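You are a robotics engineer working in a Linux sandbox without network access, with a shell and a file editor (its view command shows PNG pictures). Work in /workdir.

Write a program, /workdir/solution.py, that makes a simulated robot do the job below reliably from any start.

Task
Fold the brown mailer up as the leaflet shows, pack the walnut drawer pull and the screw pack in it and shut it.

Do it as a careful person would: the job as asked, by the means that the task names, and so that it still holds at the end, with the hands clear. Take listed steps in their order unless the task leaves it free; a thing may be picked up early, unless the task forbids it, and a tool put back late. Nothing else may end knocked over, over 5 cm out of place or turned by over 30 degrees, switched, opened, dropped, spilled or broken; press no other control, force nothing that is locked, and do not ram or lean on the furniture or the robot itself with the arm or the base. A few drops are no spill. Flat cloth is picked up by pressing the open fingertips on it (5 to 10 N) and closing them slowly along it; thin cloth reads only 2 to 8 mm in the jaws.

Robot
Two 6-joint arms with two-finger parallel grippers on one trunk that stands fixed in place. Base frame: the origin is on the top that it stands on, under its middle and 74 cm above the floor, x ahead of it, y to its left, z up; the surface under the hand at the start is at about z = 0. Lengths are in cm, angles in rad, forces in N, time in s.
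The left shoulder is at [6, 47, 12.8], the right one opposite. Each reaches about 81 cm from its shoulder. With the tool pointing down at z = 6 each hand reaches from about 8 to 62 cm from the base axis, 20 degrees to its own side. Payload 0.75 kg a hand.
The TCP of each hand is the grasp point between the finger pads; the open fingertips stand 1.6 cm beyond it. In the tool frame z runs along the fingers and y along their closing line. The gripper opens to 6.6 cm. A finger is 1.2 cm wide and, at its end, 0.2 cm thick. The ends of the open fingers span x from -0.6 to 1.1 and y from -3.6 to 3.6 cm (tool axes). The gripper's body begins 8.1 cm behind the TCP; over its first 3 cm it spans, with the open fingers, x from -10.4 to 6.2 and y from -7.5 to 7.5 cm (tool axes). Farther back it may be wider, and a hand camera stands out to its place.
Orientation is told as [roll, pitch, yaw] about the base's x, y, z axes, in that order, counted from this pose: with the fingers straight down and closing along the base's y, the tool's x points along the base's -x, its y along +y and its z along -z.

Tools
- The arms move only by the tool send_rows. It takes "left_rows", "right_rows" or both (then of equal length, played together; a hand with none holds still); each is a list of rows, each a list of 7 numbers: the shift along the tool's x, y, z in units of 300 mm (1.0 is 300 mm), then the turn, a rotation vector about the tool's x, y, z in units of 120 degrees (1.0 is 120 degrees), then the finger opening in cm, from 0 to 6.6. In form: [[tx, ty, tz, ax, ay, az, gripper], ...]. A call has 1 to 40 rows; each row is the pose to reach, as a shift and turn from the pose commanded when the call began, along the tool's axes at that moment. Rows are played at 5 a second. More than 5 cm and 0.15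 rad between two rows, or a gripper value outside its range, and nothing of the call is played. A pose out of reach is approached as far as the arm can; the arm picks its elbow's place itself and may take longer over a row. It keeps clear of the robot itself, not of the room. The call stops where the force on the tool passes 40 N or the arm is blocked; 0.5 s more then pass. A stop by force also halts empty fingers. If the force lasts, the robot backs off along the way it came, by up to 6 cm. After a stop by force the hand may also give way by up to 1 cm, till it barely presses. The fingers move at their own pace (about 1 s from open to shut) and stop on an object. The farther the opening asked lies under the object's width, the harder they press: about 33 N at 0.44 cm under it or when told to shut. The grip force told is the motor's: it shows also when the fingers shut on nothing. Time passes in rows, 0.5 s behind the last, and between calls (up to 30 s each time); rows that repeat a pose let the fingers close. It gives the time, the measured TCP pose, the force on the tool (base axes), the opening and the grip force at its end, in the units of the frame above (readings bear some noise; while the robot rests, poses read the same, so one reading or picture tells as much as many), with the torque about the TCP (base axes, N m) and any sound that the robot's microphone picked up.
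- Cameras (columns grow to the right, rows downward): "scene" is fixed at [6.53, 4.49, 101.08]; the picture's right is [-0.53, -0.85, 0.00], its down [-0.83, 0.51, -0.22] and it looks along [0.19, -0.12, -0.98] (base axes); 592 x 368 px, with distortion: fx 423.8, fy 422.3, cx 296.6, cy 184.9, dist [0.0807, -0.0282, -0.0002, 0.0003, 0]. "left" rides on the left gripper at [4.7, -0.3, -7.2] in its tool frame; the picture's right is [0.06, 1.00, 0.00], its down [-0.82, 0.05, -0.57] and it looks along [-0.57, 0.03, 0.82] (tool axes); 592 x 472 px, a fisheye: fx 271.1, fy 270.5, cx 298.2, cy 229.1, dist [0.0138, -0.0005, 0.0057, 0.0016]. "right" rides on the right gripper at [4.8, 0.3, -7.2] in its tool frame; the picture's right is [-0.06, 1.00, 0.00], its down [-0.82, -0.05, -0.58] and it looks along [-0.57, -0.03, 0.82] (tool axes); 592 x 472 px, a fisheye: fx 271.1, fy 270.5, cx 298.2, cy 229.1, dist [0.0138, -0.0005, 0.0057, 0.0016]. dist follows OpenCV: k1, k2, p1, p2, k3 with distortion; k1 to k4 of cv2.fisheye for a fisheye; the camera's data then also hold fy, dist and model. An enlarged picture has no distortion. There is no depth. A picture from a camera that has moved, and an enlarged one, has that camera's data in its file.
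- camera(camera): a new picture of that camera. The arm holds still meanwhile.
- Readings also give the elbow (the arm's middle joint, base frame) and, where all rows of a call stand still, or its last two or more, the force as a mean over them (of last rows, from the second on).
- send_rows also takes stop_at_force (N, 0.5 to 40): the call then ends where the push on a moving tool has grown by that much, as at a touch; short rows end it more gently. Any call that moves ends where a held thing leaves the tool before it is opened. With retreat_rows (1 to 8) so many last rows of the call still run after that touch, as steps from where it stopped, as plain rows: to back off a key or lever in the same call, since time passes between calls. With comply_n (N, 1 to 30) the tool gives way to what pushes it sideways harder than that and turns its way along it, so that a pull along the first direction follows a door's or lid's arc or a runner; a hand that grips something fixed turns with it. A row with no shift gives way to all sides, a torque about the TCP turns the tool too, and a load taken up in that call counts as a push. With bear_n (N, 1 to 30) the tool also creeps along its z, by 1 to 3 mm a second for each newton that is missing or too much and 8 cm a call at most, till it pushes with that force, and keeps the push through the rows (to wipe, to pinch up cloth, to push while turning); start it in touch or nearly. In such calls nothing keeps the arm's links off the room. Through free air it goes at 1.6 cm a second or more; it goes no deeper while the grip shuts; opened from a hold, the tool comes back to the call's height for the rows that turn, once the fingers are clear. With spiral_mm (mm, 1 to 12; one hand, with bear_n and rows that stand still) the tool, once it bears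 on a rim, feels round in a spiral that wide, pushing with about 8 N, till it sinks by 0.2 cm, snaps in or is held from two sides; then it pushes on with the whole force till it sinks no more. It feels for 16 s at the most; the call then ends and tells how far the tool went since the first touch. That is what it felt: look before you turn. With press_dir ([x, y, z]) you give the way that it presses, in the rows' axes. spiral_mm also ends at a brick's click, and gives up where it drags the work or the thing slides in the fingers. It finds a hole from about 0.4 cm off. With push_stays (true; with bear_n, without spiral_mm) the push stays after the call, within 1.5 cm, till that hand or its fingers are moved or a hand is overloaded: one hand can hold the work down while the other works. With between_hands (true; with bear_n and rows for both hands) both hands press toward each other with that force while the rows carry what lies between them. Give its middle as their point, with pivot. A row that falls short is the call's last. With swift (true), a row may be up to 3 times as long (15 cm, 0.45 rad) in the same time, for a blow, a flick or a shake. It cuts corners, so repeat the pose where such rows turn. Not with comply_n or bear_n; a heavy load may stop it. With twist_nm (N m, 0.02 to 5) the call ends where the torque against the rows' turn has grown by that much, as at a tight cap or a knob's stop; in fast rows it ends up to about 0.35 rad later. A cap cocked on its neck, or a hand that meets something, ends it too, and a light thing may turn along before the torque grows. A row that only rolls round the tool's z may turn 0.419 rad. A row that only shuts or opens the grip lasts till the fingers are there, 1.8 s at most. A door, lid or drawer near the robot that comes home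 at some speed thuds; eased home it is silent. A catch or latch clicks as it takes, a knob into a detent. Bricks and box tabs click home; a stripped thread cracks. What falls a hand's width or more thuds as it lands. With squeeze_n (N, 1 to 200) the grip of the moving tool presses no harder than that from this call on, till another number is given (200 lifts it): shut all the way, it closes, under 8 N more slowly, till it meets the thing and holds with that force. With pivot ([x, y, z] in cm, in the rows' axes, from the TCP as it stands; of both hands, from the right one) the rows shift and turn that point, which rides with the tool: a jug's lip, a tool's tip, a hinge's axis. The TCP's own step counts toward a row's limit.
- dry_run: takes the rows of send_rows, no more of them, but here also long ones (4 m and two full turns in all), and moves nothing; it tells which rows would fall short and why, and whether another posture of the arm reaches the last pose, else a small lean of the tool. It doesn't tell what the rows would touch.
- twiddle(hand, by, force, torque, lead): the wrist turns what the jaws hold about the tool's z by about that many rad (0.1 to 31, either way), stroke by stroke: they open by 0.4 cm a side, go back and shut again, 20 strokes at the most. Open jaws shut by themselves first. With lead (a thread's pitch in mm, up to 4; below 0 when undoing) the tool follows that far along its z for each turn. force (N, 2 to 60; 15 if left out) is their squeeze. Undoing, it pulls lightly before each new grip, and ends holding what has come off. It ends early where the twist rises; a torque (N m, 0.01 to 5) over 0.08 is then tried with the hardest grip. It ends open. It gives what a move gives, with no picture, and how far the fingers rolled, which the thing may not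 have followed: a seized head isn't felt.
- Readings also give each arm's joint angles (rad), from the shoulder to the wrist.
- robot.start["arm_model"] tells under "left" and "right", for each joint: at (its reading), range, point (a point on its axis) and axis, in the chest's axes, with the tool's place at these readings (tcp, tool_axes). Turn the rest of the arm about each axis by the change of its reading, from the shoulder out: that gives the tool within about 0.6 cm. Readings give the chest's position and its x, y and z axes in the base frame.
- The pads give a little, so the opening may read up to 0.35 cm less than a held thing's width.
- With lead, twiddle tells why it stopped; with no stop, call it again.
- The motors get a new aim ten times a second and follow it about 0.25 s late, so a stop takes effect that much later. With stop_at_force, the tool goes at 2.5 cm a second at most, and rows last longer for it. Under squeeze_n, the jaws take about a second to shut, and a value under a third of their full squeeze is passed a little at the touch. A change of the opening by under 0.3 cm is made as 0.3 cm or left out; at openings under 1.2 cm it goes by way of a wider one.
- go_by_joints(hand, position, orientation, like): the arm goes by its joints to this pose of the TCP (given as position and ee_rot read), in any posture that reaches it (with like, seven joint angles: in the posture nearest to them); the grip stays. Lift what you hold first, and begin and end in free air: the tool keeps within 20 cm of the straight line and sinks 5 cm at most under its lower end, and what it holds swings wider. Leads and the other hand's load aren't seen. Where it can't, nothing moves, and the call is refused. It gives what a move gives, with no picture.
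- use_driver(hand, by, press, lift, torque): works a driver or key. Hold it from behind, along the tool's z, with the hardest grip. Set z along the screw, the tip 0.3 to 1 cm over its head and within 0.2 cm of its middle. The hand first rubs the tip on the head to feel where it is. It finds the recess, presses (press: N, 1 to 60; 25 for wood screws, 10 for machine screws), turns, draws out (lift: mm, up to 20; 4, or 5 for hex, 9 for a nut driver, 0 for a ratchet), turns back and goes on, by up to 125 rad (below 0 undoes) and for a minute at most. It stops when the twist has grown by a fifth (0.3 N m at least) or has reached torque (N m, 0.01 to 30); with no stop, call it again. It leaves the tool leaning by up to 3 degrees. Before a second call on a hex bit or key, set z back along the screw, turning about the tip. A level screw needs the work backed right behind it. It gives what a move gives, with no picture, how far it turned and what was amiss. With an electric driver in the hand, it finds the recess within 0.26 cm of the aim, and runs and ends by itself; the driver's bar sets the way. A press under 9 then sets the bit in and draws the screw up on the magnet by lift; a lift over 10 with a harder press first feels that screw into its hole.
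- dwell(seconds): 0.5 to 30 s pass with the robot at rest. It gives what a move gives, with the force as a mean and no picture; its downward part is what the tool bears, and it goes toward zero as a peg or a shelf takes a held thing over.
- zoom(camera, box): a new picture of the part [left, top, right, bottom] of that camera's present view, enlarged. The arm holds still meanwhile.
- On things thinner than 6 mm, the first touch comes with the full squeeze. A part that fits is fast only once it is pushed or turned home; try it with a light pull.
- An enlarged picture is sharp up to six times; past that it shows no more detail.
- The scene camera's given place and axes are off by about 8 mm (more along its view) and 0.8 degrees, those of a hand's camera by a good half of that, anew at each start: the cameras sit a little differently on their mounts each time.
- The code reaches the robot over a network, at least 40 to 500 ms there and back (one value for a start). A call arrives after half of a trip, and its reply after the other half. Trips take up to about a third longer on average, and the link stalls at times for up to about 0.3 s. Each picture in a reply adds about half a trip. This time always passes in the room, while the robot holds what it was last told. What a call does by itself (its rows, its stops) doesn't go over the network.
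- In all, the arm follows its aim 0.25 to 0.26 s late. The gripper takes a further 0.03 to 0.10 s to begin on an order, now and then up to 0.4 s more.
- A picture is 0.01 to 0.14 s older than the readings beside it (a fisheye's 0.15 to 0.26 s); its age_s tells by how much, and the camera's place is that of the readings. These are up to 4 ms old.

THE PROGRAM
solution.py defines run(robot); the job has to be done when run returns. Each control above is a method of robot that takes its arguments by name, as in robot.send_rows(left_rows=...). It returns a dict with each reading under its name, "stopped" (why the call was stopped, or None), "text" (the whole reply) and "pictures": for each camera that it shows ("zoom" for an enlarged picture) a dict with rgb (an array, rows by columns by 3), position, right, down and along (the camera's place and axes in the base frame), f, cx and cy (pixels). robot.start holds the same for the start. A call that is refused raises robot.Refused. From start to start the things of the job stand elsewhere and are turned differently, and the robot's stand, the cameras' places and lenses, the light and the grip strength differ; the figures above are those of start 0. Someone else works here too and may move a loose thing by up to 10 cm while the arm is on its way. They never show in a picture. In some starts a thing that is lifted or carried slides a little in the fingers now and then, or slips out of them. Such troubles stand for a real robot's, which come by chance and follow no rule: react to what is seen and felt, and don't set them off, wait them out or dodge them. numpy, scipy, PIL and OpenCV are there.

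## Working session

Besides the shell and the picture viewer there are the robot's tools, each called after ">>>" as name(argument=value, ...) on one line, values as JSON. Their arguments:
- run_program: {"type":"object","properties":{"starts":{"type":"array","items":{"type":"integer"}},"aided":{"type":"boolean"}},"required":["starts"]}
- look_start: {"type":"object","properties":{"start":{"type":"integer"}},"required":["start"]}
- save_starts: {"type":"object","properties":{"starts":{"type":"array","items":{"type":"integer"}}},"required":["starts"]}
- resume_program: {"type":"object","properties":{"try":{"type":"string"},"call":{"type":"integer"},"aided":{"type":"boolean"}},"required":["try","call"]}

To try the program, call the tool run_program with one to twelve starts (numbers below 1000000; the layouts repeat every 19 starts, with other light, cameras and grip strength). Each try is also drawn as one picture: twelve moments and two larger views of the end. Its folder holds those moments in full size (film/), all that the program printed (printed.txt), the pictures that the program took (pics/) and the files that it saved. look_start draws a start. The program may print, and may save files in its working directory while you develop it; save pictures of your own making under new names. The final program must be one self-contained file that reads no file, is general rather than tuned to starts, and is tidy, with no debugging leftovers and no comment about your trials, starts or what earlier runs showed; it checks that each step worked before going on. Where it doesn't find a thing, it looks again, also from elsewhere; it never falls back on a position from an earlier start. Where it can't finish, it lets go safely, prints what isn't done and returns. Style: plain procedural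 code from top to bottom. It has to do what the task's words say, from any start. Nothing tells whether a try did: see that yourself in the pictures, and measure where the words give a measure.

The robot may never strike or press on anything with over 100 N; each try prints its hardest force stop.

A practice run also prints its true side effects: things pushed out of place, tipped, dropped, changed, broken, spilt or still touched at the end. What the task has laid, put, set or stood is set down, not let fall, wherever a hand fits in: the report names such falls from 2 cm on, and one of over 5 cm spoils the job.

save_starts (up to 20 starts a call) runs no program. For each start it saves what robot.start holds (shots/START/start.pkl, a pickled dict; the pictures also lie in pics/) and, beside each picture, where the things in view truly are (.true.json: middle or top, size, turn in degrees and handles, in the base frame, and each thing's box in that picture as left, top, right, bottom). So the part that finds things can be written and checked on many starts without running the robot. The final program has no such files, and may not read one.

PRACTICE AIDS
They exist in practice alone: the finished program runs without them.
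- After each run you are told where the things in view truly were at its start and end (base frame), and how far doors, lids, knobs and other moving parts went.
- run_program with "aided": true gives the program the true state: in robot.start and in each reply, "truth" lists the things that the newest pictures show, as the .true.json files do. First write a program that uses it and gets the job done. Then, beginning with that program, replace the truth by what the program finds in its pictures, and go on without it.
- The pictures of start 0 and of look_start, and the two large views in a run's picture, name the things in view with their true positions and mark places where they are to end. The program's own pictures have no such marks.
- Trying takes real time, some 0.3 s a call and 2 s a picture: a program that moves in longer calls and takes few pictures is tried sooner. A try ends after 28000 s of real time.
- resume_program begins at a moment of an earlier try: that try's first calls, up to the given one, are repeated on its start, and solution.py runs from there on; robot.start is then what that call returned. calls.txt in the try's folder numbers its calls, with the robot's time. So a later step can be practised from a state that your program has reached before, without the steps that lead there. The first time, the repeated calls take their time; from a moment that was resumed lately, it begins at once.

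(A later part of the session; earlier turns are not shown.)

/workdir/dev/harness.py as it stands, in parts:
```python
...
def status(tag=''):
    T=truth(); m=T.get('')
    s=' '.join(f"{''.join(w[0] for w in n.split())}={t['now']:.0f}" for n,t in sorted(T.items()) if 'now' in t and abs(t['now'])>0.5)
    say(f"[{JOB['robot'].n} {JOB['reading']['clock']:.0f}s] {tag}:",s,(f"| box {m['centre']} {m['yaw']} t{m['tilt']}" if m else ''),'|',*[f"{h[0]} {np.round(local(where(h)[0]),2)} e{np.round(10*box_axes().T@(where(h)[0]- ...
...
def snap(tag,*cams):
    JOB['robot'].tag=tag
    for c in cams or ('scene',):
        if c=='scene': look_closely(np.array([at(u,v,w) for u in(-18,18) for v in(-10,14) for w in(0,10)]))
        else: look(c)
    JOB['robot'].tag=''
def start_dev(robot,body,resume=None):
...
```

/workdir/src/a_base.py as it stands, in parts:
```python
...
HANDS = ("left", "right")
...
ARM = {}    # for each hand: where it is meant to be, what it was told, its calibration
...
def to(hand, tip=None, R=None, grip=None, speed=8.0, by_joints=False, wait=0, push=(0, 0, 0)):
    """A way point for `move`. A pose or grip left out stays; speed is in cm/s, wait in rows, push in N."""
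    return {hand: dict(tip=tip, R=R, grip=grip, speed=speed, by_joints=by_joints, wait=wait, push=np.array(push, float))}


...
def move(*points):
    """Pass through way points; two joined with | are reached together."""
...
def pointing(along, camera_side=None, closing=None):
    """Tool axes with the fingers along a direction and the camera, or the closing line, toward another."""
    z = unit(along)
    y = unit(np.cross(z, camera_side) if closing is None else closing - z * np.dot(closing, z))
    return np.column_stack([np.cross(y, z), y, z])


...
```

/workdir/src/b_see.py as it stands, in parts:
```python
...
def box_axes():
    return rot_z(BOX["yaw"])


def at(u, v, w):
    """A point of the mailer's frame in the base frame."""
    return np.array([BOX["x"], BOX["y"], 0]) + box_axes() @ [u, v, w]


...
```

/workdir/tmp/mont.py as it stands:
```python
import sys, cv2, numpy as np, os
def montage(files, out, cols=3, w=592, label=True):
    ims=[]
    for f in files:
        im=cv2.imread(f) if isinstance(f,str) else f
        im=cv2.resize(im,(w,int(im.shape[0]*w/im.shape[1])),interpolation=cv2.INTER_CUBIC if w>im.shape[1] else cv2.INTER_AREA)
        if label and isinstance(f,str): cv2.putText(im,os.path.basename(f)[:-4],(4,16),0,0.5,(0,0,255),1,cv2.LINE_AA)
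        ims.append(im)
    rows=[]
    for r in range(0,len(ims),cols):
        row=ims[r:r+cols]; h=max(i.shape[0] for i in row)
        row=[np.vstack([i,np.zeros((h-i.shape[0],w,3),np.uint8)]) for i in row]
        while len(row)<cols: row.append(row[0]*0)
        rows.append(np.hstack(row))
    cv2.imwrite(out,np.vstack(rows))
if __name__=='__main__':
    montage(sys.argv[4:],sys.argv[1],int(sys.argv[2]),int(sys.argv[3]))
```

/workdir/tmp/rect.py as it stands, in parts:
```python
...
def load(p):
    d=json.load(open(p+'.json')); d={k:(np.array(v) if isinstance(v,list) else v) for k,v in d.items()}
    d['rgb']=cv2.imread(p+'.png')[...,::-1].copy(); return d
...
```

```bash
cd /workdir && cat src/b_see.py && cat dev/harness.py && cat dev/e.py && cat mk see && cat dev/off.py
```

```text
# ---------------------------------------------------------------- cameras

def project(camera, points):
    q = (points - camera["position"]) @ camera["axes"].T
    model, k = camera.get("model"), camera.get("dist")
    if model == "fisheye":
        r = np.hypot(q[..., 0], q[..., 1]) + 1e-9
        t = np.arctan2(r, q[..., 2])
        scale = t * (1 + k[0] * t ** 2 + k[1] * t ** 4 + k[2] * t ** 6 + k[3] * t ** 8) / r
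    else:
        scale = 1 / np.maximum(q[..., 2], 1e-3)
        if model == "radial":
            r2 = np.minimum((q[..., 0] ** 2 + q[..., 1] ** 2) * scale ** 2, 1.5)
            scale = scale * (1 + k[0] * r2 + k[1] * r2 ** 2 + k[4] * r2 ** 3)
    return np.stack([camera["cx"] + camera["f"] * scale * q[..., 0],
                     camera["cy"] + camera.get("fy", camera["f"]) * scale * q[..., 1]], -1)


def rays(camera, pixels):
    xy = (np.asarray(pixels, float) - [camera["cx"], camera["cy"]]) / [camera["f"], camera.get("fy", camera["f"])]
    model, k = camera.get("model"), camera.get("dist")
    t = d = np.linalg.norm(xy, axis=-1, keepdims=True) + 1e-9
    for _ in range(8):
        if model == "fisheye":
            t = d / (1 + k[0] * t ** 2 + k[1] * t ** 4 + k[2] * t ** 6 + k[3] * t ** 8)
        elif model == "radial":
            t = d / (1 + k[0] * t ** 2 + k[1] * t ** 4 + k[4] * t ** 6)
    if model != "fisheye":
        t = np.arctan(t)
    return np.concatenate([xy / d * np.sin(t), np.cos(t)], -1) @ camera["axes"]


def sample(image, pixels):
    pixels = np.clip(pixels, -5, 5000).astype(np.float32)
    return cv2.remap(image, pixels[..., 0], pixels[..., 1], cv2.INTER_LINEAR, borderValue=0)


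def shifted(camera, change):
    """The camera moved by change[:3] and turned by change[3:], in base axes."""
    return dict(camera, position=camera["position"] + change[:3], axes=camera["axes"] @ turn(change[3:6]).T)


def mounted(camera, offset, mount):
    """A hand camera's true place, given the errors of its arm's joints and of its mount."""
    tcp, R = links(camera["name"], camera["joints"] + offset)[:2]
    place, axes = camera["on_tool"]
    return dict(camera, position=tcp + R @ (place + mount[:3]), axes=axes @ turn(mount[3:]).T @ R.T)


def develop(name, picture):
    """Add a picture's true camera place, its brightness and its colour measures."""
    camera = dict(picture, name=name, position=np.array(picture["position"], float),
                  axes=np.array([picture["right"], picture["down"], picture["along"]]))
    rgb = cv2.GaussianBlur(picture["rgb"].astype(np.float32), (0, 0), 0.7) + 3
    camera["light"] = rgb.mean(2) - 3
    camera["warm"] = np.log(rgb[..., 0] / rgb[..., 2])
    camera["red"] = np.log(rgb[..., 0] / rgb[..., 1])
    if name == "scene":
        return shifted(camera, JOB["scene_error"])
    camera["joints"] = read_joints(name)
    tcp, R = links(name, camera["joints"])[:2]
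    camera["on_tool"] = ARM[name].setdefault("on_tool", (R.T @ (camera["position"] - tcp), camera["axes"] @ R))
    return mounted(camera, ARM[name]["offset"], ARM[name]["mount"])


def look(name):
    return develop(name, JOB["robot"].camera(camera=name)["pictures"][name])


def look_closely(points):
    """An enlarged scene picture that holds these points."""
    camera = shifted(JOB["scene"], JOB["scene_error"])
    pixels, size = project(camera, points), camera["rgb"].shape[1::-1]
    low = np.clip(pixels.min(0) - 12, 0, np.subtract(size, 40))
    high = np.clip(pixels.max(0) + 12, low + 40, size)
    reply = JOB["robot"].zoom(camera="scene", box=[int(x) for x in (*low, *high)])
    return develop("scene", reply["pictures"]["zoom"])


# ---------------------------------------------------------------- the flat blank

CARD = 0.3
HALF_OUTLINE = [
    (0, 25.1), (5.6, 25.1), (6.4, 24.94), (7.15, 24.42), (7.55, 23.78), (7.7, 23.0), (7.7, 20.45), (8.22, 20.42),
    (8.25, 19.78), (12.55, 18.2), (12.55, 14.95), (11.65, 13.4), (10.6, 12.03), (9.65, 11.23), (8.95, 10.88),
    (8.3, 10.75), (8.3, 10.5), (9.0, 10.48), (9.05, 10.22), (11.2, 10.07), (13.66, 8.63), (13.66, 5.88),
    (13.28, 5.49), (13.28, 5.28), (14.6, 5.28), (14.65, 4.88), (20.3, 4.54), (20.3, 1.03), (20.6, 0.8),
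    (20.6, 0.3), (20.6, -0.2), (20.6, -0.7), (20.3, -1.03), (20.3, -4.54), (14.65, -4.88), (14.6, -5.28),
    (13.28, -5.28), (13.28, -5.49), (13.66, -5.88), (13.66, -8.63), (11.2, -10.07), (9.05, -10.22),
    (9.0, -10.42), (1.1, -10.42), (0.93, -9.85), (0.57, -9.48), (0, -9.32)]
OUTLINE = np.array(HALF_OUTLINE + [(-u, v) for u, v in HALF_OUTLINE[-2:0:-1]])


def box_axes():
    return rot_z(BOX["yaw"])


def at(u, v, w):
    """A point of the mailer's frame in the base frame."""
    return np.array([BOX["x"], BOX["y"], 0]) + box_axes() @ [u, v, w]


def blank_corners():
    return np.array([at(u, v, 0) for u, v in OUTLINE])


def find_blank(cameras):
    """Match the blank's shape to the card-coloured part of the table. Gives how much of it was seen."""
    step, reach = 0.5, 64
    x, y = np.meshgrid(np.arange(-35, 85, step), np.arange(-65, 65, step))
    table = np.stack([x, y, np.full_like(x, CARD)], -1)
    evidence = np.zeros(x.shape, np.float32)
    for camera in cameras:
        pixels = project(camera, table)
        seen, warm = sample(camera["light"], pixels) > 75, sample(camera["warm"], pixels)
        if seen.any():
            warm -= np.clip(np.percentile(warm[seen], 25), -0.2, 0.2)
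            evidence += seen * np.where(np.abs(warm - 0.53) < 0.13, 1.0, -1.0 * (warm < 0.2))
    evidence = np.clip(evidence, -1, 1)
    best = -np.inf
    for yaw in np.radians(np.arange(-180, 180, 3)):
        shape = np.zeros((2 * reach + 1,) * 2, np.float32)
        cv2.fillPoly(shape, [np.round(OUTLINE @ rot_z(yaw)[:2, :2].T / step + reach).astype(np.int32)], 1)
        pattern = 2 * shape - cv2.dilate(shape, np.ones((9, 9), np.uint8))
        _, score, _, (col, row) = cv2.minMaxLoc(cv2.matchTemplate(evidence, pattern, cv2.TM_CCORR))
        if score / np.abs(pattern).sum() > best:
            best = score / np.abs(pattern).sum()
            BOX.update(x=x[0, col + reach], y=y[row + reach, 0], yaw=yaw)
    return best


def outline_samples():
    points, normals = [], []
    for a, b in zip(OUTLINE, np.roll(OUTLINE, -1, 0)):
        n = int(np.linalg.norm(b - a) / 0.4)
        for k in range(n if n > 1 else 0):
            points.append([*(a + (b - a) * (k + 0.5) / n), CARD])
            normals.append(unit([a[1] - b[1], b[0] - a[0], 0]))
    return np.array(points), np.array(normals)


def find_outline(camera, reach):
    """Where the blank's edge shows, within `reach` pixels of where it is expected."""
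    local, normals = outline_samples()
    points, normals = at(0, 0, 0) + local @ box_axes().T, normals @ box_axes().T
    facing = np.sum((camera["position"] - points) * normals, 1) > 0
    local[facing, 2] = points[facing, 2] = CARD / 2
    pixels = project(camera, points)
    along = project(camera, points + 0.02 * np.cross(normals, [0, 0, 1])) - pixels
    out = unit(along[:, ::-1] * [-1, 1] + 1e-12)
    out *= np.sign(np.sum(out * (project(camera, points + 0.02 * normals) - pixels), 1))[:, None]
    steps = np.arange(-reach - 3, reach + 3.01, 0.5)
    lines = pixels[:, None] + steps[:, None] * out[:, None]
    warm, light = sample(camera["warm"], lines), sample(camera["light"], lines)
    drop = (warm[:, 2:-10] - warm[:, 10:-2]) * (np.minimum(light[:, :-12], light[:, 12:]) > 60)
    best = drop.argmax(1)
    peak = np.clip(warm[:, 5:-7] - warm[:, 7:-5], 0, None) ** 2 * (np.abs(np.arange(drop.shape[1]) - best[:, None]) <= 4)
    found = pixels + ((peak @ steps[6:-6]) / (peak.sum(1) + 1e-9))[:, None] * out
    good = (drop.max(1) > 0.22) & (best > 0) & (best < drop.shape[1] - 1)
    return local[good], found[good], out[good]


def outline_misses(camera, edge, place):
    local, found, out = edge
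    points = local @ rot_z(place[2]).T + [place[0], place[1], 0]
    return np.sum((project(camera, points) - found) * out, 1)


def trace_outline(camera, reaches):
    """Follow the blank's edge in a picture whose camera is only roughly known. None if it doesn't fit."""
    place, change = (BOX["x"], BOX["y"], BOX["yaw"]), np.zeros(6)
    for reach in reaches:
        edge = find_outline(shifted(camera, change), reach)
        if len(edge[0]) < 60:
            return None
        firm = 1 + reach / 4
        change = least_squares(
            lambda c: np.r_[outline_misses(shifted(camera, c), edge, place), 0.3 * firm * c[:3], 10 * firm * c[3:]],
            change, loss="soft_l1" if reach > 10 else "cauchy", f_scale=max(0.5, reach / 10), max_nfev=30).x
    close = np.abs(outline_misses(shifted(camera, change), edge, place)) < 0.8
    return tuple(part[close] for part in edge) if close.mean() > 0.75 else None


def calibrate(views):
    """Solve for the blank's place and the errors of joints and cameras, from pictures of its edge."""
    spread = np.r_[5, 5, 0.2, [1.0] * 3, [0.015] * 3, 2 * [0.015, 0.01, 0.01, 0.04, 0.04, 0.05, 0.4, 0.4, 0.4, 0.01, 0.01, 0.01]]
    start = np.r_[BOX["x"], BOX["y"], BOX["yaw"], np.zeros(30)]
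    first = {"left": 9, "right": 21}

    def misses(z):
        x, out = start + z * spread, [z]
        for camera, edge, weight in views:
            if camera["name"] == "scene":
                camera = shifted(camera, x[3:9])
            else:
                k = first[camera["name"]]
                camera = mounted(camera, x[k:k + 6], x[k + 6:k + 12])
            out.append(weight @ outline_misses(camera, edge, x[:3]))
        return np.concatenate(out)

    x = start + least_squares(misses, np.zeros(33), loss="soft_l1", f_scale=2.0, max_nfev=25).x * spread
    BOX.update(x=x[0], y=x[1], yaw=x[2])
    JOB["scene_error"] = x[3:9]
    for hand, k in first.items():
        ARM[hand].update(offset=x[k:k + 6], mount=x[k + 6:k + 12], q=ARM[hand]["q"] + x[k:k + 6] - ARM[hand]["offset"])
    return np.sqrt(np.mean(misses((x - start) / spread)[33:] ** 2))


def view_weight(camera, edge):
    """Turns a view's misses into six numbers of unit spread, allowing for the play in the arm."""
    play_of = np.array([0.06] * 3 + [0.002] * 3) * (0.2 if camera["name"] == "scene" else 1)
    place = (BOX["x"], BOX["y"], BOX["yaw"])
    here = outline_misses(camera, edge, place)
    slopes = np.array([outline_misses(shifted(camera, d), edge, place) - here for d in np.diag(play_of)])
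    _, strength, directions = np.linalg.svd(slopes, full_matrices=False)
    return directions / np.sqrt(strength ** 2 + 0.6 ** 2)[:, None]


def survey():
    """Find the blank, then show it to every camera from several sides to calibrate them and the arms."""
    if find_blank([look("scene")] + JOB["first_views"]) < 0.3:
        return False
    JOB["first_views"] = []
    middle = at(0, 5, 0)
    middle[0] = np.clip(middle[0], 19, 30)
    cameras = [look_closely(blank_corners())]
    for out, up, lean_in, lean_ahead, roll in ((15, 13, 0.1, 0.0, 0.0), (13, 10, 0.3, -0.4, 1.1), (9, 9, 0.65, 0.0, 0.2),
                                               (13, 12, 0.3, 0.3, -1.1), (14, 8, 0.2, -0.35, -0.4)):
        point = {}
        for hand, s in SIDE.items():
            R = pointing([lean_ahead, s * lean_in, -1], [0, -s, 0]) @ rot_z(s * roll)
            point |= to(hand, middle + [0, -s * out, up], R, 6.6, speed=18, by_joints=True, wait=1)
        move(point)
        cameras += [look(hand) for hand in HANDS]
    views = []
    for camera in cameras:
        edge = trace_outline(camera, (32, 24, 16, 10, 6, 4, 4))
        if edge is not None:
            views.append((camera, edge, view_weight(camera, edge)))
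    names = [camera["name"] for camera, _, _ in views]
    if min(names.count(hand) for hand in HANDS) < 3 or "scene" not in names:
        return False
    return calibrate(views) < 2.5


def begin(robot):
    JOB.update(robot=robot, reading=robot.start, heard=0, scene_error=np.zeros(6))
    for hand in HANDS:
        ARM[hand] = dict(offset=np.zeros(6), mount=np.zeros(6), way=np.zeros(6), grip=6.6)
        adopt_pose(hand)
    JOB["scene"] = develop("scene", robot.start["pictures"]["scene"])
    JOB["first_views"] = [develop(hand, robot.start["pictures"][hand]) for hand in HANDS]
    move(to("left", *rest_pose("left"), speed=18) | to("right", *rest_pose("right"), speed=18))
    for hand in HANDS:
        tip, R = rest_pose(hand)
        jump(hand, joints_for(hand, tip + [-1, 0, 1], R))



# ---------------- development harness
import pickle, json, time, sys, os, copy, traceback
np.set_printoptions(precision=2,suppress=True,linewidth=200)
class Spy:
    def __init__(s,robot,n=0): s.robot=robot; s.start=robot.start; s.Refused=robot.Refused; s.n=n; s.log=[]; s.truth=robot.start.get('truth',[]); s.tag=''
    def __getattr__(s,name):
        def f(**kw):
            r=getattr(s.robot,name)(**kw); s.n+=1
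            if r.get('truth'): s.truth=r['truth']
            ex=[l for l in r['text'].split('\n') if not l.startswith(('left_','right_','chest','clock','left joints','right joints','taken')) and 'of its own' not in l]
            if ex: say('  !',s.n,' / '.join(ex))
            e=dict(n=s.n,name=name,kw={k:v for k,v in kw.items() if 'rows' not in k},r={k:v for k,v in r.items() if k not in('pictures','text')},ARM=copy.deepcopy(ARM),BOX=copy.deepcopy(BOX),JOB={k:copy.deepcopy(v) for k,v in JOB.items() if k not in('robot','scene','first_views','reading')},reading={k:v for k,v in JOB['reading'].items() if k not in('pictures','text','truth','arm_model')},tag=s.tag)
            for k,p in (r.get('pictures') or {}).items():
                os.makedirs('p',exist_ok=True); fn=f"p/{s.n:03d}_{kw['camera']}_{s.tag}.png"; cv2.imwrite(fn,p['rgb'][...,::-1]); e['pic']=dict({a:b for a,b in p.items() if a!='rgb'},file=fn)
            s.log.append(e); return r
        return f
def say(*a):
    with open('notes.txt','a') as f: print(*a,file=f)
def truth(): return {t['name'].replace('brown mailer','').strip():t for t in JOB['robot'].truth}
def ang(n): return truth()[n]['now']
def local(p): return box_axes().T@(p-at(0,0,0))
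def status(tag=''):
    T=truth(); m=T.get('')
    s=' '.join(f"{''.join(w[0] for w in n.split())}={t['now']:.0f}" for n,t in sorted(T.items()) if 'now' in t and abs(t['now'])>0.5)
    say(f"[{JOB['robot'].n} {JOB['reading']['clock']:.0f}s] {tag}:",s,(f"| box {m['centre']} {m['yaw']} t{m['tilt']}" if m else ''),'|',*[f"{h[0]} {np.round(local(where(h)[0]),2)} e{np.round(10*box_axes().T@(where(h)[0]-tip_pose(h,ARM[h]['q'])[0])).astype(int)} g{opening(h):.2f}" for h in HANDS])
def mark(tag):
    n=JOB['robot'].n; status('MARK '+tag)
    pickle.dump((n,ARM,BOX,{k:v for k,v in JOB.items() if k!='robot'}),open(f'state_{n}.pkl','wb'))
def snap(tag,*cams):
    JOB['robot'].tag=tag
    for c in cams or ('scene',):
        if c=='scene': look_closely(np.array([at(u,v,w) for u in(-18,18) for v in(-10,14) for w in(0,10)]))
        else: look(c)
    JOB['robot'].tag=''
def start_dev(robot,body,resume=None):
    spy=Spy(robot)
    try:
        if resume:
            n,a,b,j=pickle.load(open(resume,'rb')); spy.n=n; ARM.update(a); BOX.update(b); JOB.update(j); JOB['robot']=spy
        body(spy)
    except Exception:
        say(traceback.format_exc())
    finally:
        pickle.dump(spy.log,open('log.pkl','wb'))
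def way(u,v,w): return box_axes()@np.array([u,v,w],float)
def body(robot):
    for h in HANDS: ARM[h]['push']=np.zeros(3)
    L,Rr='left','right'
    Rh=pointing(way(0.6,0,-1),way(-1,0,0))
    for name,hu,v,ln,hv,el,g,F in (('right back ear',9.0,7.3,4.66,7.8,55,0,6),('right front ear',9.0,-7.3,4.66,-7.8,55,4,6)):
        e=np.radians(el); Rs=pointing(way(-np.cos(e),0,-np.sin(e)),way(0,-1,0))
        sg=-np.sign(Rs[2,1]); o=-Rs[:,1]*sg*(g/2+(0.1 if g else 0))
        P=lambda r,a: at(hu+r*np.cos(np.radians(a)),v,0.15+r*np.sin(np.radians(a)))+o
        D=lambda a: way(np.cos(np.radians(a)),0,np.sin(np.radians(a)))
        move(to(L,at(-6,hv,3),Rh,0,speed=15,by_joints=True)|to(Rr,at(hu+ln+2,v,3)+o,Rs,g,speed=15,by_joints=True),to(L,at(-6,hv,0.5),speed=4),to(L,push=(0,0,-20)))
        move(to(Rr,P(ln+0.9,0),speed=4),to(Rr,P(ln+0.15,0),speed=2),to(Rr,push=-F*D(0))); status('in')
        for a in (3,6,10,15,20,30,40,50):
            move(to(Rr,P(ln+0.15,a),speed=2,push=-F*D(a))); status(f'{a}')
            if ang(name)<a-10: break
        snap('40',Rr)
        move(to(Rr,P(ln+2,20))); status('rest')
        move(to(L,at(-6,hv,8))|to(Rr,at(hu+ln+3,v,8)))
def run(robot): start_dev(robot,body,'/workdir/runs/006_start7/state_20.pkl')
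#!/bin/bash
# mk experiment.py : build solution.py from the sources, the harness and an experiment
cd /workdir; cat src/*.py dev/harness.py "$@" > solution.py; python3 -m py_compile solution.py
#!/bin/bash
# see [cols [width]] : notes of the newest run, and a montage of its pictures
cd /workdir; d=$(ls -d runs/* | tail -1); echo $d; cat $d/notes.txt; ls $d/p/*.png >/dev/null 2>&1 && python3 tmp/mont.py tmp/a.png ${1:-4} ${2:-400} $(ls $d/p/*.png | tail -${3:-12})
# offline access to the program's functions
import glob,sys
sys.path.insert(0,'/workdir/tmp')
for _f in sorted(glob.glob('/workdir/src/*.py'))+['/workdir/dev/harness.py']: exec(compile(open(_f).read(),_f,'exec'))
from mont import montage
def restore(e):
    ARM.clear(); ARM.update(copy.deepcopy(e['ARM'])); BOX.clear(); BOX.update(copy.deepcopy(e['BOX'])); JOB.update(copy.deepcopy(e['JOB'])); JOB['reading']=e['r'] if 'left_position' in e['r'] else e['reading']
def loadlog(d): return pickle.load(open(f'/workdir/runs/{d}/log.pkl','rb'))
def loadcam(d,e):
    restore(e); p=dict(e['pic']); p['rgb']=cv2.imread(f"/workdir/runs/{d}/{p['file']}")[...,::-1].copy(); return develop(e['kw']['camera'],p)
def etruth(e): return {t['name'].replace('brown mailer','').strip():t for t in e['r'].get('truth',[])}
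```

View /workdir/start0/pics/000_scene.png

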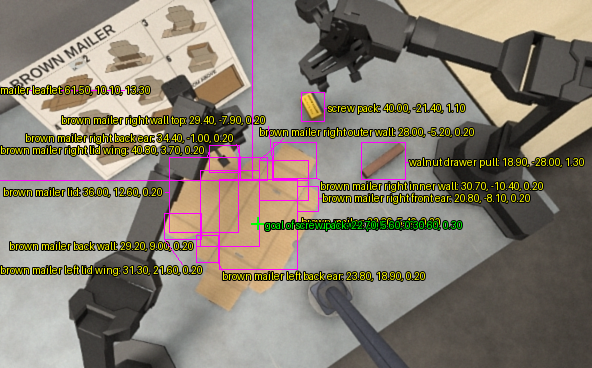

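```bash
cd /workdir && ls runs tmp pics | head -120; cat runs/010_start7/notes.txt; python3 -c "
import json
t=json.load(open('shots/7/pics/000_scene.true.json'))
for x in t: print(x)
"
```

```text
pics:

runs:
002_start9
003_start4
004_start7
005_start7
005_start8
005_start9
006_start6
006_start7
007_start7
008_start7
009_start7
010_start7

tmp:
a.png
an1.py
an2.py
an3.py
an4.py
an5.py
an6.py
an7.py
b.png
c.png
mont.py
rect.py
[22 31s] in: rbe=1 | box [22.4, 2.1, 0.2] -79.0 t0 | l [-6.07  7.76  0.52] e[-1  0  0] g0.00 r [13.76  7.16  0.19] e[-1 -1  0] g0.00
[23 32s] 3: rbe=1 | box [22.4, 2.1, 0.2] -79.0 t0 | l [-6.09  7.77  0.52] e[-1  0  0] g0.00 r [13.76  6.96  0.12] e[ 0 -3 -3] g0.00
[24 32s] 6: rbe=4 | box [22.4, 2.1, 0.2] -79.0 t0 | l [-6.1   7.77  0.52] e[-1  0  0] g0.00 r [13.74  6.96  0.37] e[ 0 -3 -3] g0.00
[25 33s] 10: rbe=7 | box [22.4, 2.1, 0.2] -79.0 t0 | l [-6.11  7.77  0.52] e[-1  0  0] g0.00 r [13.71  6.96  0.67] e[ 0 -3 -3] g0.00
[26 34s] 15:  | box [22.4, 2.1, 0.2] -79.0 t0 | l [-6.11  7.77  0.53] e[-1  0  0] g0.00 r [11.24  4.93  1.4 ] e[-24 -24   0] g0.00
[28 35s] rest:  | box [22.4, 2.1, 0.2] -79.0 t0 | l [-6.11  7.77  0.53] e[-1  0  0] g0.00 r [15.28  7.37  2.54] e[0 1 1] g0.00
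[31 42s] in:  | box [22.1, 2.5, 0.2] -79.0 t0 | l [-6.13 -7.8   0.52] e[-1  0  0] g0.00 r [10.88 -8.35  1.81] e[-12 -11   5] g4.00
[32 43s] 3:  | box [22.1, 2.5, 0.2] -79.0 t0 | l [-6.13 -7.8   0.52] e[-1  0  0] g0.00 r [10.91 -8.45  2.03] e[-12 -12   4] g4.00
[33 43s] 6:  | box [22.1, 2.5, 0.2] -79.0 t0 | l [-6.13 -7.8   0.52] e[-1  0  0] g0.00 r [10.92 -8.48  2.2 ] e[-11 -12   3] g4.00
[34 44s] 10:  | box [22.1, 2.5, 0.2] -79.0 t0 | l [-6.13 -7.8   0.52] e[-1  0  0] g0.00 r [10.93 -8.46  2.48] e[-11 -12   3] g4.00
[35 45s] 15:  | box [22.1, 2.5, 0.2] -79.0 t0 | l [-6.15 -7.8   0.51] e[-1  0  0] g0.00 r [10.96 -8.46  2.77] e[-10 -12   2] g4.00
[37 46s] rest:  | box [22.1, 2.5, 0.2] -79.0 t0 | l [-6.15 -7.8   0.51] e[-1  0  0] g0.00 r [13.47 -7.29  3.65] e[-1  0  0] g4.00
time_s
things
```

```bash
cd /workdir && python3 -c "
import json
t=json.load(open('shots/7/pics/000_scene.true.json'))
for x in t['things']: print(x)
"; ls runs/002_start9 runs/002_start9/* runs/003_start4/* | head -80
```

```text
{'name': 'brown mailer', 'centre': [22.4, 2.1, 0.2], 'size': [18.6, 10.3, 0.3], 'yaw': -79.0, 'tilt': 0, 'foot_top_z': [0.0, 0.3], 'box': [217, 178, 287, 219]}
{'name': 'walnut drawer pull', 'centre': [21.8, -26.9, 1.3], 'size': [11.6, 2.2, 2.6], 'yaw': -45.0, 'tilt': 0, 'foot_top_z': [0.0, 2.6], 'box': [332, 212, 373, 240]}
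{'name': 'brown mailer inside', 'top': [22.8, 2.2, 0.3], 'size': [14.2, 7.6], 'yaw': -79.0}
{'name': 'screw pack', 'centre': [35.0, -23.5, 1.1], 'size': [6.2, 3.6, 2.2], 'yaw': -108.0, 'tilt': 0, 'foot_top_z': [0.0, 2.2], 'box': [339, 168, 364, 190]}
{'name': 'brown mailer lid', 'centre': [37.6, 4.9, 0.2], 'moves': 'turns', 'axis': [0.18, -0.98, 0.0], 'pivot': [32.7, 4.0, 0.2], 'now': -0.0, 'shut_open': [90.0, 0.0], 'box': [228, 129, 288, 165]}
{'name': 'brown mailer back wall', 'centre': [30.1, 3.5, 0.2], 'moves': 'turns', 'axis': [0.18, -0.98, 0.0], 'pivot': [27.5, 3.0, 0.2], 'now': -0.0, 'shut_open': [90.0, 0.0], 'box': [223, 160, 288, 183]}
{'name': 'brown mailer right lid wing', 'centre': [39.5, -5.0, 0.2], 'handles': [[40.9, -6.5, 0.2]], 'moves': 'turns', 'axis': [-0.98, -0.18, 0.0], 'pivot': [38.9, -3.2, 0.2], 'now': 0.0, 'shut_open': [90.0, 0.0], 'box': [285, 135, 302, 164]}
{'name': 'brown mailer right back ear', 'centre': [32.0, -7.5, 0.2], 'handles': [[31.9, -9.3, 0.2]], 'moves': 'turns', 'axis': [-0.98, -0.18, 0.0], 'pivot': [31.8, -5.3, 0.2], 'now': 0.0, 'shut_open': [90.0, 0.0], 'box': [286, 166, 303, 183]}
{'name': 'brown mailer tuck flap', 'centre': [44.7, 6.3, 0.2], 'handles': [[46.2, 6.6, 0.2]], 'moves': 'turns', 'axis': [0.18, -0.98, 0.0], 'pivot': [42.5, 5.8, 0.2], 'now': -0.0, 'shut_open': [90.0, 0.0], 'box': [235, 119, 286, 133]}
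{'name': 'brown mailer left lid wing', 'centre': [35.8, 14.9, 0.2], 'handles': [[36.5, 16.7, 0.2]], 'moves': 'turns', 'axis': [0.98, 0.18, 0.0], 'pivot': [35.9, 13.0, 0.2], 'now': 0.0, 'shut_open': [90.0, 0.0], 'box': [216, 131, 232, 160]}
{'name': 'brown mailer left back ear', 'centre': [27.9, 14.5, 0.2], 'handles': [[27.2, 16.1, 0.2]], 'moves': 'turns', 'axis': [0.98, 0.18, 0.0], 'pivot': [28.5, 12.4, 0.2], 'now': 0.0, 'shut_open': [90.0, 0.0], 'box': [207, 161, 225, 177]}
{'name': 'brown mailer right outer wall', 'centre': [24.6, -9.7, 0.2], 'moves': 'turns', 'axis': [-0.98, -0.18, 0.0], 'pivot': [24.1, -7.1, 0.2], 'now': -0.0, 'shut_open': [90.0, 0.0], 'box': [284, 183, 306, 220]}
{'name': 'brown mailer right wall top', 'centre': [25.2, -12.7, 0.2], 'moves': 'turns', 'axis': [-0.98, -0.18, 0.0], 'pivot': [25.1, -12.3, 0.2], 'now': -0.0, 'shut_open': [90.0, 0.0], 'box': [303, 186, 308, 220]}
{'name': 'brown mailer left outer wall', 'centre': [20.2, 13.9, 0.2], 'moves': 'turns', 'axis': [0.98, 0.18, 0.0], 'pivot': [20.7, 11.2, 0.2], 'now': -0.0, 'shut_open': [90.0, 0.0], 'box': [198, 175, 222, 213]}
{'name': 'brown mailer right inner wall', 'centre': [25.7, -15.5, 0.2], 'handles': [[26.0, -17.3, 0.2]], 'moves': 'turns', 'axis': [-0.98, -0.18, 0.0], 'pivot': [25.2, -13.0, 0.2], 'now': 0.0, 'shut_open': [90.0, 0.0], 'box': [305, 186, 326, 220]}
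{'name': 'mailer leaflet', 'centre': [61.2, 6.6, 13.3], 'size': [42.0, 19.3, 26.5], 'yaw': -93.0, 'tilt': 0, 'foot_top_z': [0.0, 26.5], 'box': [196, -2, 361, 123]}
runs/002_start9/calls.txt
runs/002_start9/film.png
runs/002_start9/printed.txt
runs/002_start9/solution.py
runs/003_start4/calls.txt
runs/003_start4/film.png
runs/003_start4/printed.txt
runs/003_start4/solution.py

runs/002_start9:
calls.txt
film
film.png
pics
printed.txt
solution.py

runs/002_start9/film:
00_0s.png
01_0s.png
02_0s.png
03_5s.png
04_5s.png
05_5s.png
06_5s.png
07_5s.png
08_5s.png
09_6s.png
10_6s.png
11_6s.png

runs/002_start9/pics:
000_left.json
000_left.png
000_right.json
000_right.png
000_scene.json
000_scene.png
001_zoom.json
001_zoom.png
002_zoom.json
002_zoom.png
003_zoom.json
003_zoom.png
004_zoom.json
004_zoom.png
005_zoom.json
005_zoom.png
006_zoom.json
006_zoom.png
007_zoom.json
007_zoom.png
008_zoom.json
008_zoom.png
009_zoom.json
009_zoom.png
010_zoom.json
010_zoom.png
011_zoom.json
011_zoom.png
012_zoom.json
012_zoom.png
013_zoom.json
013_zoom.png
014_zoom.json
014_zoom.png
015_zoom.json
015_zoom.png
017_zoom.json
017_zoom.png
018_zoom.json
018_zoom.png

runs/003_start4/film:
00_0s.png
01_0s.png
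02_5s.png
03_5s.png
04_5s.png
05_9s.png
```

```bash
cd /workdir && python3 tmp/mont.py tmp/a.png 4 400 $(ls runs/002_start9/pics/*_zoom.png | head -8)
```

```text
(no output)
```

View /workdir/tmp/a.png

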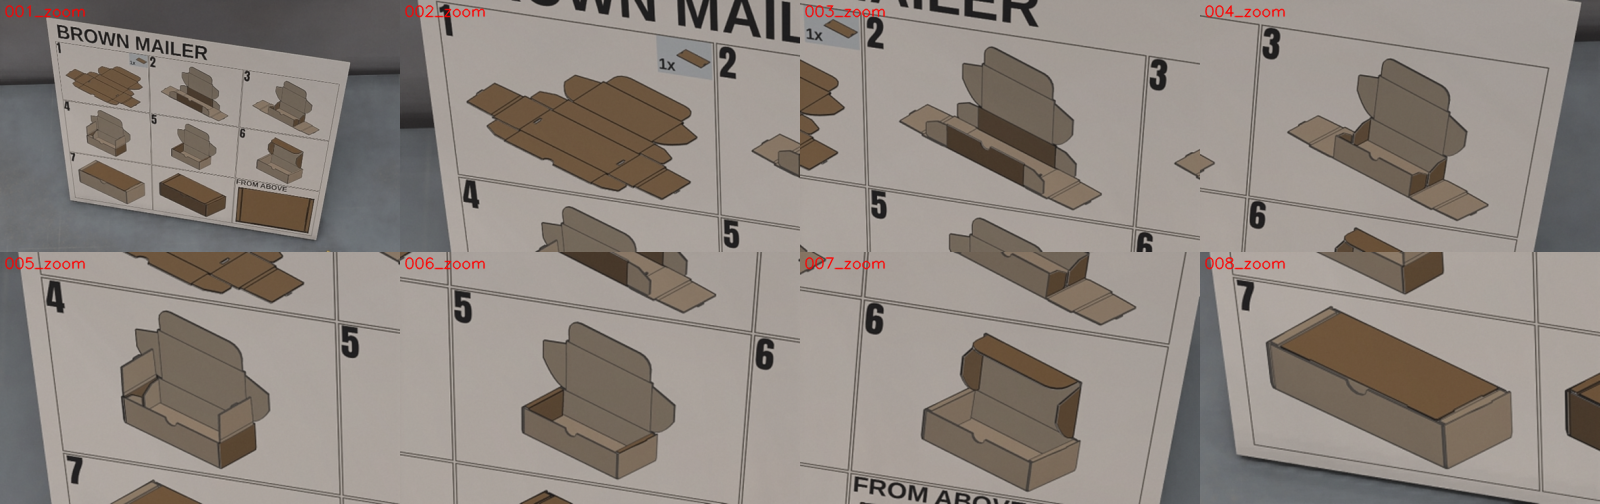

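```bash
cd /workdir && cat > dev/e.py <<'EOF'
def way(u,v,w): return box_axes()@np.array([u,v,w],float)
def body(robot):
    for h in HANDS: ARM[h]['push']=np.zeros(3)
    L,Rr='left','right'
    Rh=pointing(way(0.8,0,-1),way(0,1,0))
    e=np.radians(52); Rs=pointing(way(-np.cos(e),0,-np.sin(e)),way(0,-1,0))
    v=-2.5
    P=lambda hu,r,a: at(hu+r*np.cos(np.radians(a)),v,0.15+r*np.sin(np.radians(a)))
    D=lambda a: way(np.cos(np.radians(a)),0,np.sin(np.radians(a)))
    move(to(L,at(-4,0,3),Rh,0,speed=15,by_joints=True)|to(Rr,at(22.3,v,3),Rs,0,speed=15,by_joints=True),to(L,at(-4,0,0.5),speed=4),to(L,push=(0,0,-20)))
    move(to(Rr,P(15,6.2,0),speed=4),to(Rr,P(15,5.45,0),speed=2),to(Rr,push=-4*D(0))); status('in')
    move(*[to(Rr,P(15,5.45,a),speed=4,push=-4*D(a)) for a in (8,16,24,32,40)]); status('lift')
    snap('lift',Rr)
    move(to(Rr,P(15,6.5,40))); status('rest')
    move(to(Rr,P(15,6.5,0)),to(Rr,at(18,v,0.2),speed=3)); status('under')
    move(to(Rr,at(18,v,2),speed=3)); status('up')
    move(to(Rr,P(9.32,4.6,20),speed=3)); status('outer')
    snap('outer',Rr)
    for a0,a1 in ((20,30),(30,60),(60,90),(90,120),(120,150)):
        move(*[to(Rr,P(9.32,4.6,a-4),speed=4) for a in range(a0,a1+1,10)]); status(f'{a1}')
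        snap(f'{a1}',Rr)
        move(*[to(Rr,P(9.32,4.6,a),speed=6) for a in range(a1-10,max(a1-70,0),-10)]); status(f'back')
    robot.dwell(seconds=5); snap('end'); status('later')
def run(robot): start_dev(robot,body,'/workdir/runs/006_start7/state_20.pkl')
EOF
./mk dev/e.py
```

```text
(no output)
```

>>> resume_program(try="006_start7", call=20, aided=true)

```text
start 7: the program ran to its end; ended at 146 s after 35 calls; force stops 1, the hardest at 53 N; side effects: order box is still touched; picture: runs/011_start7/film.png
truly, at the start (base frame, cm): brown mailer middle [22.4, 2.1, 0.2], turned -79.0 degrees; walnut drawer pull middle [21.8, -26.9, 1.3], turned -45.0 degrees; brown mailer inside top [22.8, 2.2, 0.3], turned -79.0 degrees; screw pack middle [35.0, -23.5, 1.1], turned -108.0 degrees; brown mailer lid middle [37.6, 4.9, 0.2], turned to -0.0 degrees (shut 90.0, open 0.0); brown mailer back wall middle [30.1, 3.5, 0.2], turned to -0.0 degrees (shut 90.0, open 0.0); brown mailer right lid wing middle [39.5, -5.0, 0.2], turned to 0.0 degrees (shut 90.0, open 0.0); brown mailer right back ear middle [32.0, -7.5, 0.2], turned to 0.0 degrees (shut 90.0, open 0.0); brown mailer tuck flap middle [44.7, 6.3, 0.2], turned to -0.0 degrees (shut 90.0, open 0.0); brown mailer left lid wing middle [35.8, 14.9, 0.2], turned to 0.0 degrees (shut 90.0, open 0.0); brown mailer left back ear middle [27.9, 14.5, 0.2], turned to 0.0 degrees (shut 90.0, open 0.0); brown mailer right outer wall middle [24.6, -9.7, 0.2], turned to -0.0 degrees (shut 90.0, open 0.0); brown mailer right wall top middle [25.2, -12.7, 0.2], turned to -0.0 degrees (shut 90.0, open 0.0); brown mailer left outer wall middle [20.2, 13.9, 0.2], turned to -0.0 degrees (shut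 90.0, open 0.0); brown mailer right inner wall middle [25.7, -15.5, 0.2], turned to 0.0 degrees (shut 90.0, open 0.0); mailer leaflet middle [61.2, 6.6, 13.3], turned -93.0 degrees
truly, at the end (base frame, cm): brown mailer middle [22.3, 8.5, 0.2], turned -83.0 degrees; walnut drawer pull middle [21.8, -26.8, 1.3], turned -45.0 degrees; brown mailer inside top [22.7, 8.6, 0.3], turned -83.0 degrees; screw pack middle [35.0, -23.5, 1.1], turned -108.0 degrees; brown mailer right inner wall middle [24.6, -9.2, 0.4], turned to 1.2 degrees (shut 90.0, open 0.0); brown mailer right wall top middle [24.3, -6.4, 0.2], turned to 1.1 degrees (shut 90.0, open 0.0); brown mailer front wall middle [14.6, 7.5, 0.2], turned to 0.2 degrees (shut 90.0, open 0.0); brown mailer right outer wall middle [23.9, -3.4, 0.2], turned to 0.6 degrees (shut 90.0, open 0.0); brown mailer back wall middle [30.1, 9.5, 0.2], turned to -0.0 degrees (shut 90.0, open 0.0); brown mailer right front ear middle [16.2, -3.6, 0.2], turned to 0.0 degrees (shut 90.0, open 0.0); brown mailer left outer wall middle [20.8, 20.4, 0.2], turned to 0.1 degrees (shut 90.0, open 0.0); brown mailer right back ear middle [31.4, -1.6, 0.2], turned to 0.0 degrees (shut 90.0, open 0.0); brown mailer left front ear middle [13.3, 18.6, 0.2], turned to 0.0 degrees (shut 90.0, open 0.0); brown mailer left back ear middle [28.5, 20.6, 0.2], turned to 0.1 degrees (shut 90.0, open 0.0); brown mailer left wall top middle [20.4, 23.4, 0.2], turned to -0.0 degrees (shut 90.0, open 0.0); brown mailer lid middle [37.7, 10.5, 0.2], turned to 0.0 degrees (shut 90.0, open 0.0)
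truly, parts that move: brown mailer lid turns from 90 (shut) to 0 (open) degrees: -0 at the start, -0 to -0 on the way, 0 at the end; brown mailer back wall turns from 90 (shut) to 0 (open) degrees: -0 at the start, -0 to 0.1 on the way, -0 at the end; brown mailer right lid wing turns from 90 (shut) to 0 (open) degrees: 0 at the start, 0 to 0 on the way, 0 at the end; brown mailer right back ear turns from 90 (shut) to 0 (open) degrees: 0 at the start, 0 to 0 on the way, 0 at the end; brown mailer tuck flap turns from 90 (shut) to 0 (open) degrees: -0 at the start, -0 to -0 on the way, -0 at the end; brown mailer left lid wing turns from 90 (shut) to 0 (open) degrees: 0 at the start, 0 to 0 on the way, 0 at the end; brown mailer left back ear turns from 90 (shut) to 0 (open) degrees: 0 at the start, 0 to 0.1 on the way, 0.1 at the end; brown mailer right outer wall turns from 90 (shut) to 0 (open) degrees: -0 at the start, -0 to 7.3 on the way, 0.6 at the end
```

```bash
cd /workdir && ./see
```

```text
runs/011_start7
[31 111s] in:  | box [22.4, 2.1, 0.2] -79.0 t0 | l [-4.13 -0.1   0.33] e[-1 -1 -2] g0.00 r [20.43 -2.64  0.16] e[ 0 -1  0] g0.00
[32 112s] lift: riw=1 rwt=1 | box [22.4, 2.1, 0.2] -79.0 t0 | l [-4.13 -0.1   0.33] e[-1 -1 -2] g0.00 r [18.68 -3.39  3.42] e[-5 -9 -2] g0.00
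[34 113s] rest: riw=1 rwt=1 | box [22.4, 2.1, 0.2] -79.0 t0 | l [-4.13 -0.1   0.33] e[-1 -1 -2] g0.00 r [19.9  -2.51  4.34] e[-1  0  0] g0.00
  ! 35 stops so far: 1, the hardest at 53 N / stopped in row 9 (right hand): the force on the tool passed its limit at 53 N (the readings are from after the stop); the commanded pose is now the measured one
[35 116s] under: riw=1 rwt=1 | box [22.4, 2.3, 0.2] -79.0 t0 | l [-4.18 -0.07  0.37] e[-2 -1 -1] g0.00 r [20.24 -2.4   0.08] e[0 0 0] g0.00
  ! 36 stops so far: 1, the hardest at 53 N
[36 117s] up: riw=4 row=6 rwt=4 | box [22.4, 3.9, 0.2] -80.0 t0 | l [-4.18 -0.03  0.38] e[-2  0 -1] g0.00 r [18.36 -2.69  1.74] e[ 4 -2 -3] g0.00
  ! 37 stops so far: 1, the hardest at 53 N
[37 119s] outer: riw=4 row=6 rwt=4 | box [22.4, 8.2, 0.2] -82.0 t0 | l [-4.18 -0.03  0.38] e[-2  0 -1] g0.00 r [14.03 -2.68  1.5 ] e[ 4 -2 -2] g0.00
  ! 39 stops so far: 1, the hardest at 53 N
[39 121s] 30: riw=4 row=7 rwt=4 | box [22.3, 8.4, 0.2] -83.0 t0 | l [-4.18 -0.03  0.38] e[-2  0 -1] g0.00 r [13.72 -2.71  1.87] e[ 3 -2 -3] g0.00
  ! 41 stops so far: 1, the hardest at 53 N
[41 122s] back: riw=2 row=2 rwt=2 | box [22.3, 8.5, 0.2] -83.0 t0 | l [-4.18 -0.03  0.38] e[-2  0 -1] g0.00 r [13.92 -2.75  0.82] e[ 1 -2 -1] g0.00
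  ! 42 stops so far: 1, the hardest at 53 N
[42 124s] 60: riw=1 row=1 rwt=1 | box [22.3, 8.5, 0.2] -83.0 t0 | l [-4.18 -0.03  0.38] e[-2  0 -1] g0.00 r [12.06 -2.75  3.81] e[ 2 -2 -1] g0.00
  ! 44 stops so far: 1, the hardest at 53 N
[44 126s] back: riw=1 row=1 rwt=1 | box [22.3, 8.5, 0.2] -83.0 t0 | l [-4.18 -0.03  0.38] e[-2  0 -1] g0.00 r [13.98 -2.76  0.94] e[ 1 -3  0] g0.00
  ! 45 stops so far: 1, the hardest at 53 N
[45 128s] 90: riw=1 row=1 rwt=1 | box [22.3, 8.5, 0.2] -83.0 t0 | l [-4.14 -0.02  0.41] e[-1  0 -1] g0.00 r [ 9.82 -2.82  4.53] e[ 2 -3 -2] g0.00
  ! 47 stops so far: 1, the hardest at 53 N
[47 130s] back: riw=1 row=1 rwt=1 | box [22.3, 8.5, 0.2] -83.0 t0 | l [-4.14 -0.02  0.41] e[-1  0 -1] g0.00 r [13.35 -2.7   2.32] e[ 1 -2 -1] g0.00
  ! 48 stops so far: 1, the hardest at 53 N
[48 133s] 120: riw=1 row=1 rwt=1 | box [22.3, 8.5, 0.2] -83.0 t0 | l [-4.14 -0.02  0.41] e[-1  0 -1] g0.00 r [ 7.41 -2.87  4.21] e[ 1 -4 -1] g0.00
  ! 50 stops so far: 1, the hardest at 53 N
[50 135s] back: riw=1 row=1 rwt=1 | box [22.3, 8.5, 0.2] -83.0 t0 | l [-4.14 -0.02  0.41] e[-1  0 -1] g0.00 r [11.62 -2.69  4.05] e[ 0 -2 -1] g0.00
  ! 51 stops so far: 1, the hardest at 53 N
[51 138s] 150: riw=1 row=1 rwt=1 | box [22.3, 8.5, 0.2] -83.0 t0 | l [-4.14 -0.02  0.41] e[-1  0 -1] g0.00 r [ 5.63 -2.81  2.62] e[ 1 -3 -1] g0.00
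  ! 53 stops so far: 1, the hardest at 53 N
[53 140s] back: riw=1 row=1 rwt=1 | box [22.3, 8.5, 0.2] -83.0 t0 | l [-4.14 -0.02  0.41] e[-1  0 -1] g0.00 r [ 9.44 -2.72  4.74] e[ 1 -2  0] g0.00
  ! 54 stops so far: 1, the hardest at 53 N
[55 140s] later: riw=1 row=1 rwt=1 | box [22.3, 8.5, 0.2] -83.0 t0 | l [-4.14 -0.02  0.41] e[-1  0 -1] g0.00 r [ 9.44 -2.72  4.74] e[ 1 -2  0] g0.00
```

```bash
cd /workdir && sed -n '/^def way/,$p' runs/008_start7/solution.py; cat runs/008_start7/notes.txt
```

```text
def way(u,v,w): return box_axes()@np.array([u,v,w],float)
def body(robot):
    for h in HANDS: ARM[h]['push']=np.zeros(3)
    L,Rr='left','right'
    Rh=pointing(way(0.5,0,-1),way(-1,0,0))
    move(to(L,at(-5,0,3),Rh,0,speed=15,by_joints=True),to(L,at(-5,0,0.5),speed=4),to(L,push=(0,0,-18)))
    for el,g in ((52,0),(40,6.6),(70,4)):
        e=np.radians(el); Rs=pointing(way(-np.cos(e),0,-np.sin(e)),way(0,-1,0))
        sg=-np.sign(Rs[2,1]); o=-Rs[:,1]*sg*(g/2+(0.1 if g else 0))
        move(to(Rr,at(22.5,2.8,3)+o,Rs,g,speed=15,by_joints=True,wait=3)); say(el,g,ARM[Rr]['q'],box_axes().T@o)
        move(to(Rr,at(21.2,2.8,0.0)+o,speed=4,wait=1)); status('down')
        move(to(Rr,at(21.0,2.8,0.15)+o,speed=2),to(Rr,at(20.0,2.8,0.15)+o,speed=2,push=way(-3,0,0))); status('in'); snap('in',Rr)
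        move(to(Rr,at(19.9,2.8,0.6)+o,speed=2,push=way(-3,0,0))); status('up0')
        move(to(Rr,at(19.6,2.8,1.5)+o,speed=2,push=way(-3,0,0))); status('up1'); snap('up',Rr)
        move(to(Rr,at(23,2.8,2.0)+o,speed=4)); status('out')
def run(robot): start_dev(robot,body,'/workdir/runs/006_start7/state_20.pkl')
52 0 [ 0.51  0.12  2.27  0.97  0.79 -0.4 ] [0. 0. 0.]
[23 33s] down:  | box [22.4, 2.1, 0.2] -79.0 t0 | l [-5.12 -0.02  0.5 ] e[-1  0  0] g0.00 r [21.27  2.71  0.05] e[ 1 -1  0] g0.00
[24 34s] in:  | box [22.4, 2.1, 0.2] -79.0 t0 | l [-5.14  0.01  0.5 ] e[-1  0  0] g0.00 r [20.46  2.9   0.17] e[5 1 0] g0.00
[26 36s] up0: riw=1 rwt=1 | box [22.4, 2.1, 0.2] -79.0 t0 | l [-5.15  0.01  0.5 ] e[-1  0  0] g0.00 r [20.38  2.95  0.49] e[ 5  1 -1] g0.00
[27 37s] up1: riw=5 rwt=5 | box [22.5, 2.1, 0.2] -79.0 t0 | l [-5.16  0.01  0.5 ] e[-2  0  0] g0.00 r [20.29  2.98  1.27] e[ 7  2 -2] g0.00
[29 38s] out: riw=1 | box [22.5, 2.1, 0.2] -79.0 t0 | l [-5.16  0.01  0.5 ] e[-2  0  0] g0.00 r [22.91  2.82  2.04] e[-1  0  0] g0.00
40 6.6 [ 0.47  0.13  2.28  1.22  0.9  -0.61] [-2.19  0.    2.6 ]
[31 42s] down: riw=1 | box [22.5, 2.1, 0.2] -79.0 t0 | l [-5.19  0.01  0.5 ] e[-2  0  0] g0.00 r [19.06  2.8   2.69] e[0 0 1] g6.58
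[32 43s] in:  | box [22.5, 2.1, 0.2] -79.0 t0 | l [-5.19  0.01  0.5 ] e[-2  0  0] g0.00 r [18.2   2.81  2.68] e[ 4  0 -1] g6.60
[34 44s] up0: row=1 | box [22.5, 2.2, 0.2] -79.0 t0 | l [-5.2   0.01  0.5 ] e[-2  0  0] g0.00 r [18.17  2.83  2.97] e[ 5  0 -2] g6.60
[35 46s] up1: riw=4 row=2 rwt=4 | box [22.5, 2.2, 0.2] -79.0 t0 | l [-5.21  0.02  0.5 ] e[-2  0  0] g0.00 r [18.07  2.91  3.78] e[ 7  1 -3] g6.60
[37 47s] out: riw=1 rwt=1 | box [22.5, 2.2, 0.2] -79.0 t0 | l [-5.22  0.02  0.5 ] e[-2  0  0] g0.00 r [20.79  2.85  4.65] e[0 1 0] g6.60
70 4 [0.73 0.12 2.1  0.42 0.79 0.27] [-1.97 -0.    0.72]
[39 52s] down: riw=1 rwt=1 | box [22.5, 2.2, 0.2] -79.0 t0 | l [-5.22  0.01  0.5 ] e[-2  0  0] g0.00 r [19.27  2.83  0.76] e[0 0 0] g4.00
[40 53s] in:  | box [22.5, 2.2, 0.2] -79.0 t0 | l [-5.22  0.01  0.5 ] e[-2  0  0] g0.00 r [18.3   2.9   0.74] e[ 3  1 -1] g4.07
[42 54s] up0: row=2 | box [22.5, 2.2, 0.2] -79.0 t0 | l [-5.22  0.01  0.5 ] e[-2  0  0] g0.00 r [18.29  2.9   1.15] e[ 4  1 -2] g4.07
[43 55s] up1: riw=4 row=3 rwt=4 | box [22.5, 2.2, 0.2] -78.0 t0 | l [-5.23  0.03  0.5 ] e[-2  0  0] g0.00 r [18.2   2.93  1.96] e[ 6  1 -3] g4.09
[45 57s] out: riw=1 rwt=1 | box [22.5, 2.2, 0.2] -78.0 t0 | l [-5.23  0.03  0.5 ] e[-2  0  0] g0.00 r [21.    2.81  2.73] e[0 0 0] g4.00
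```

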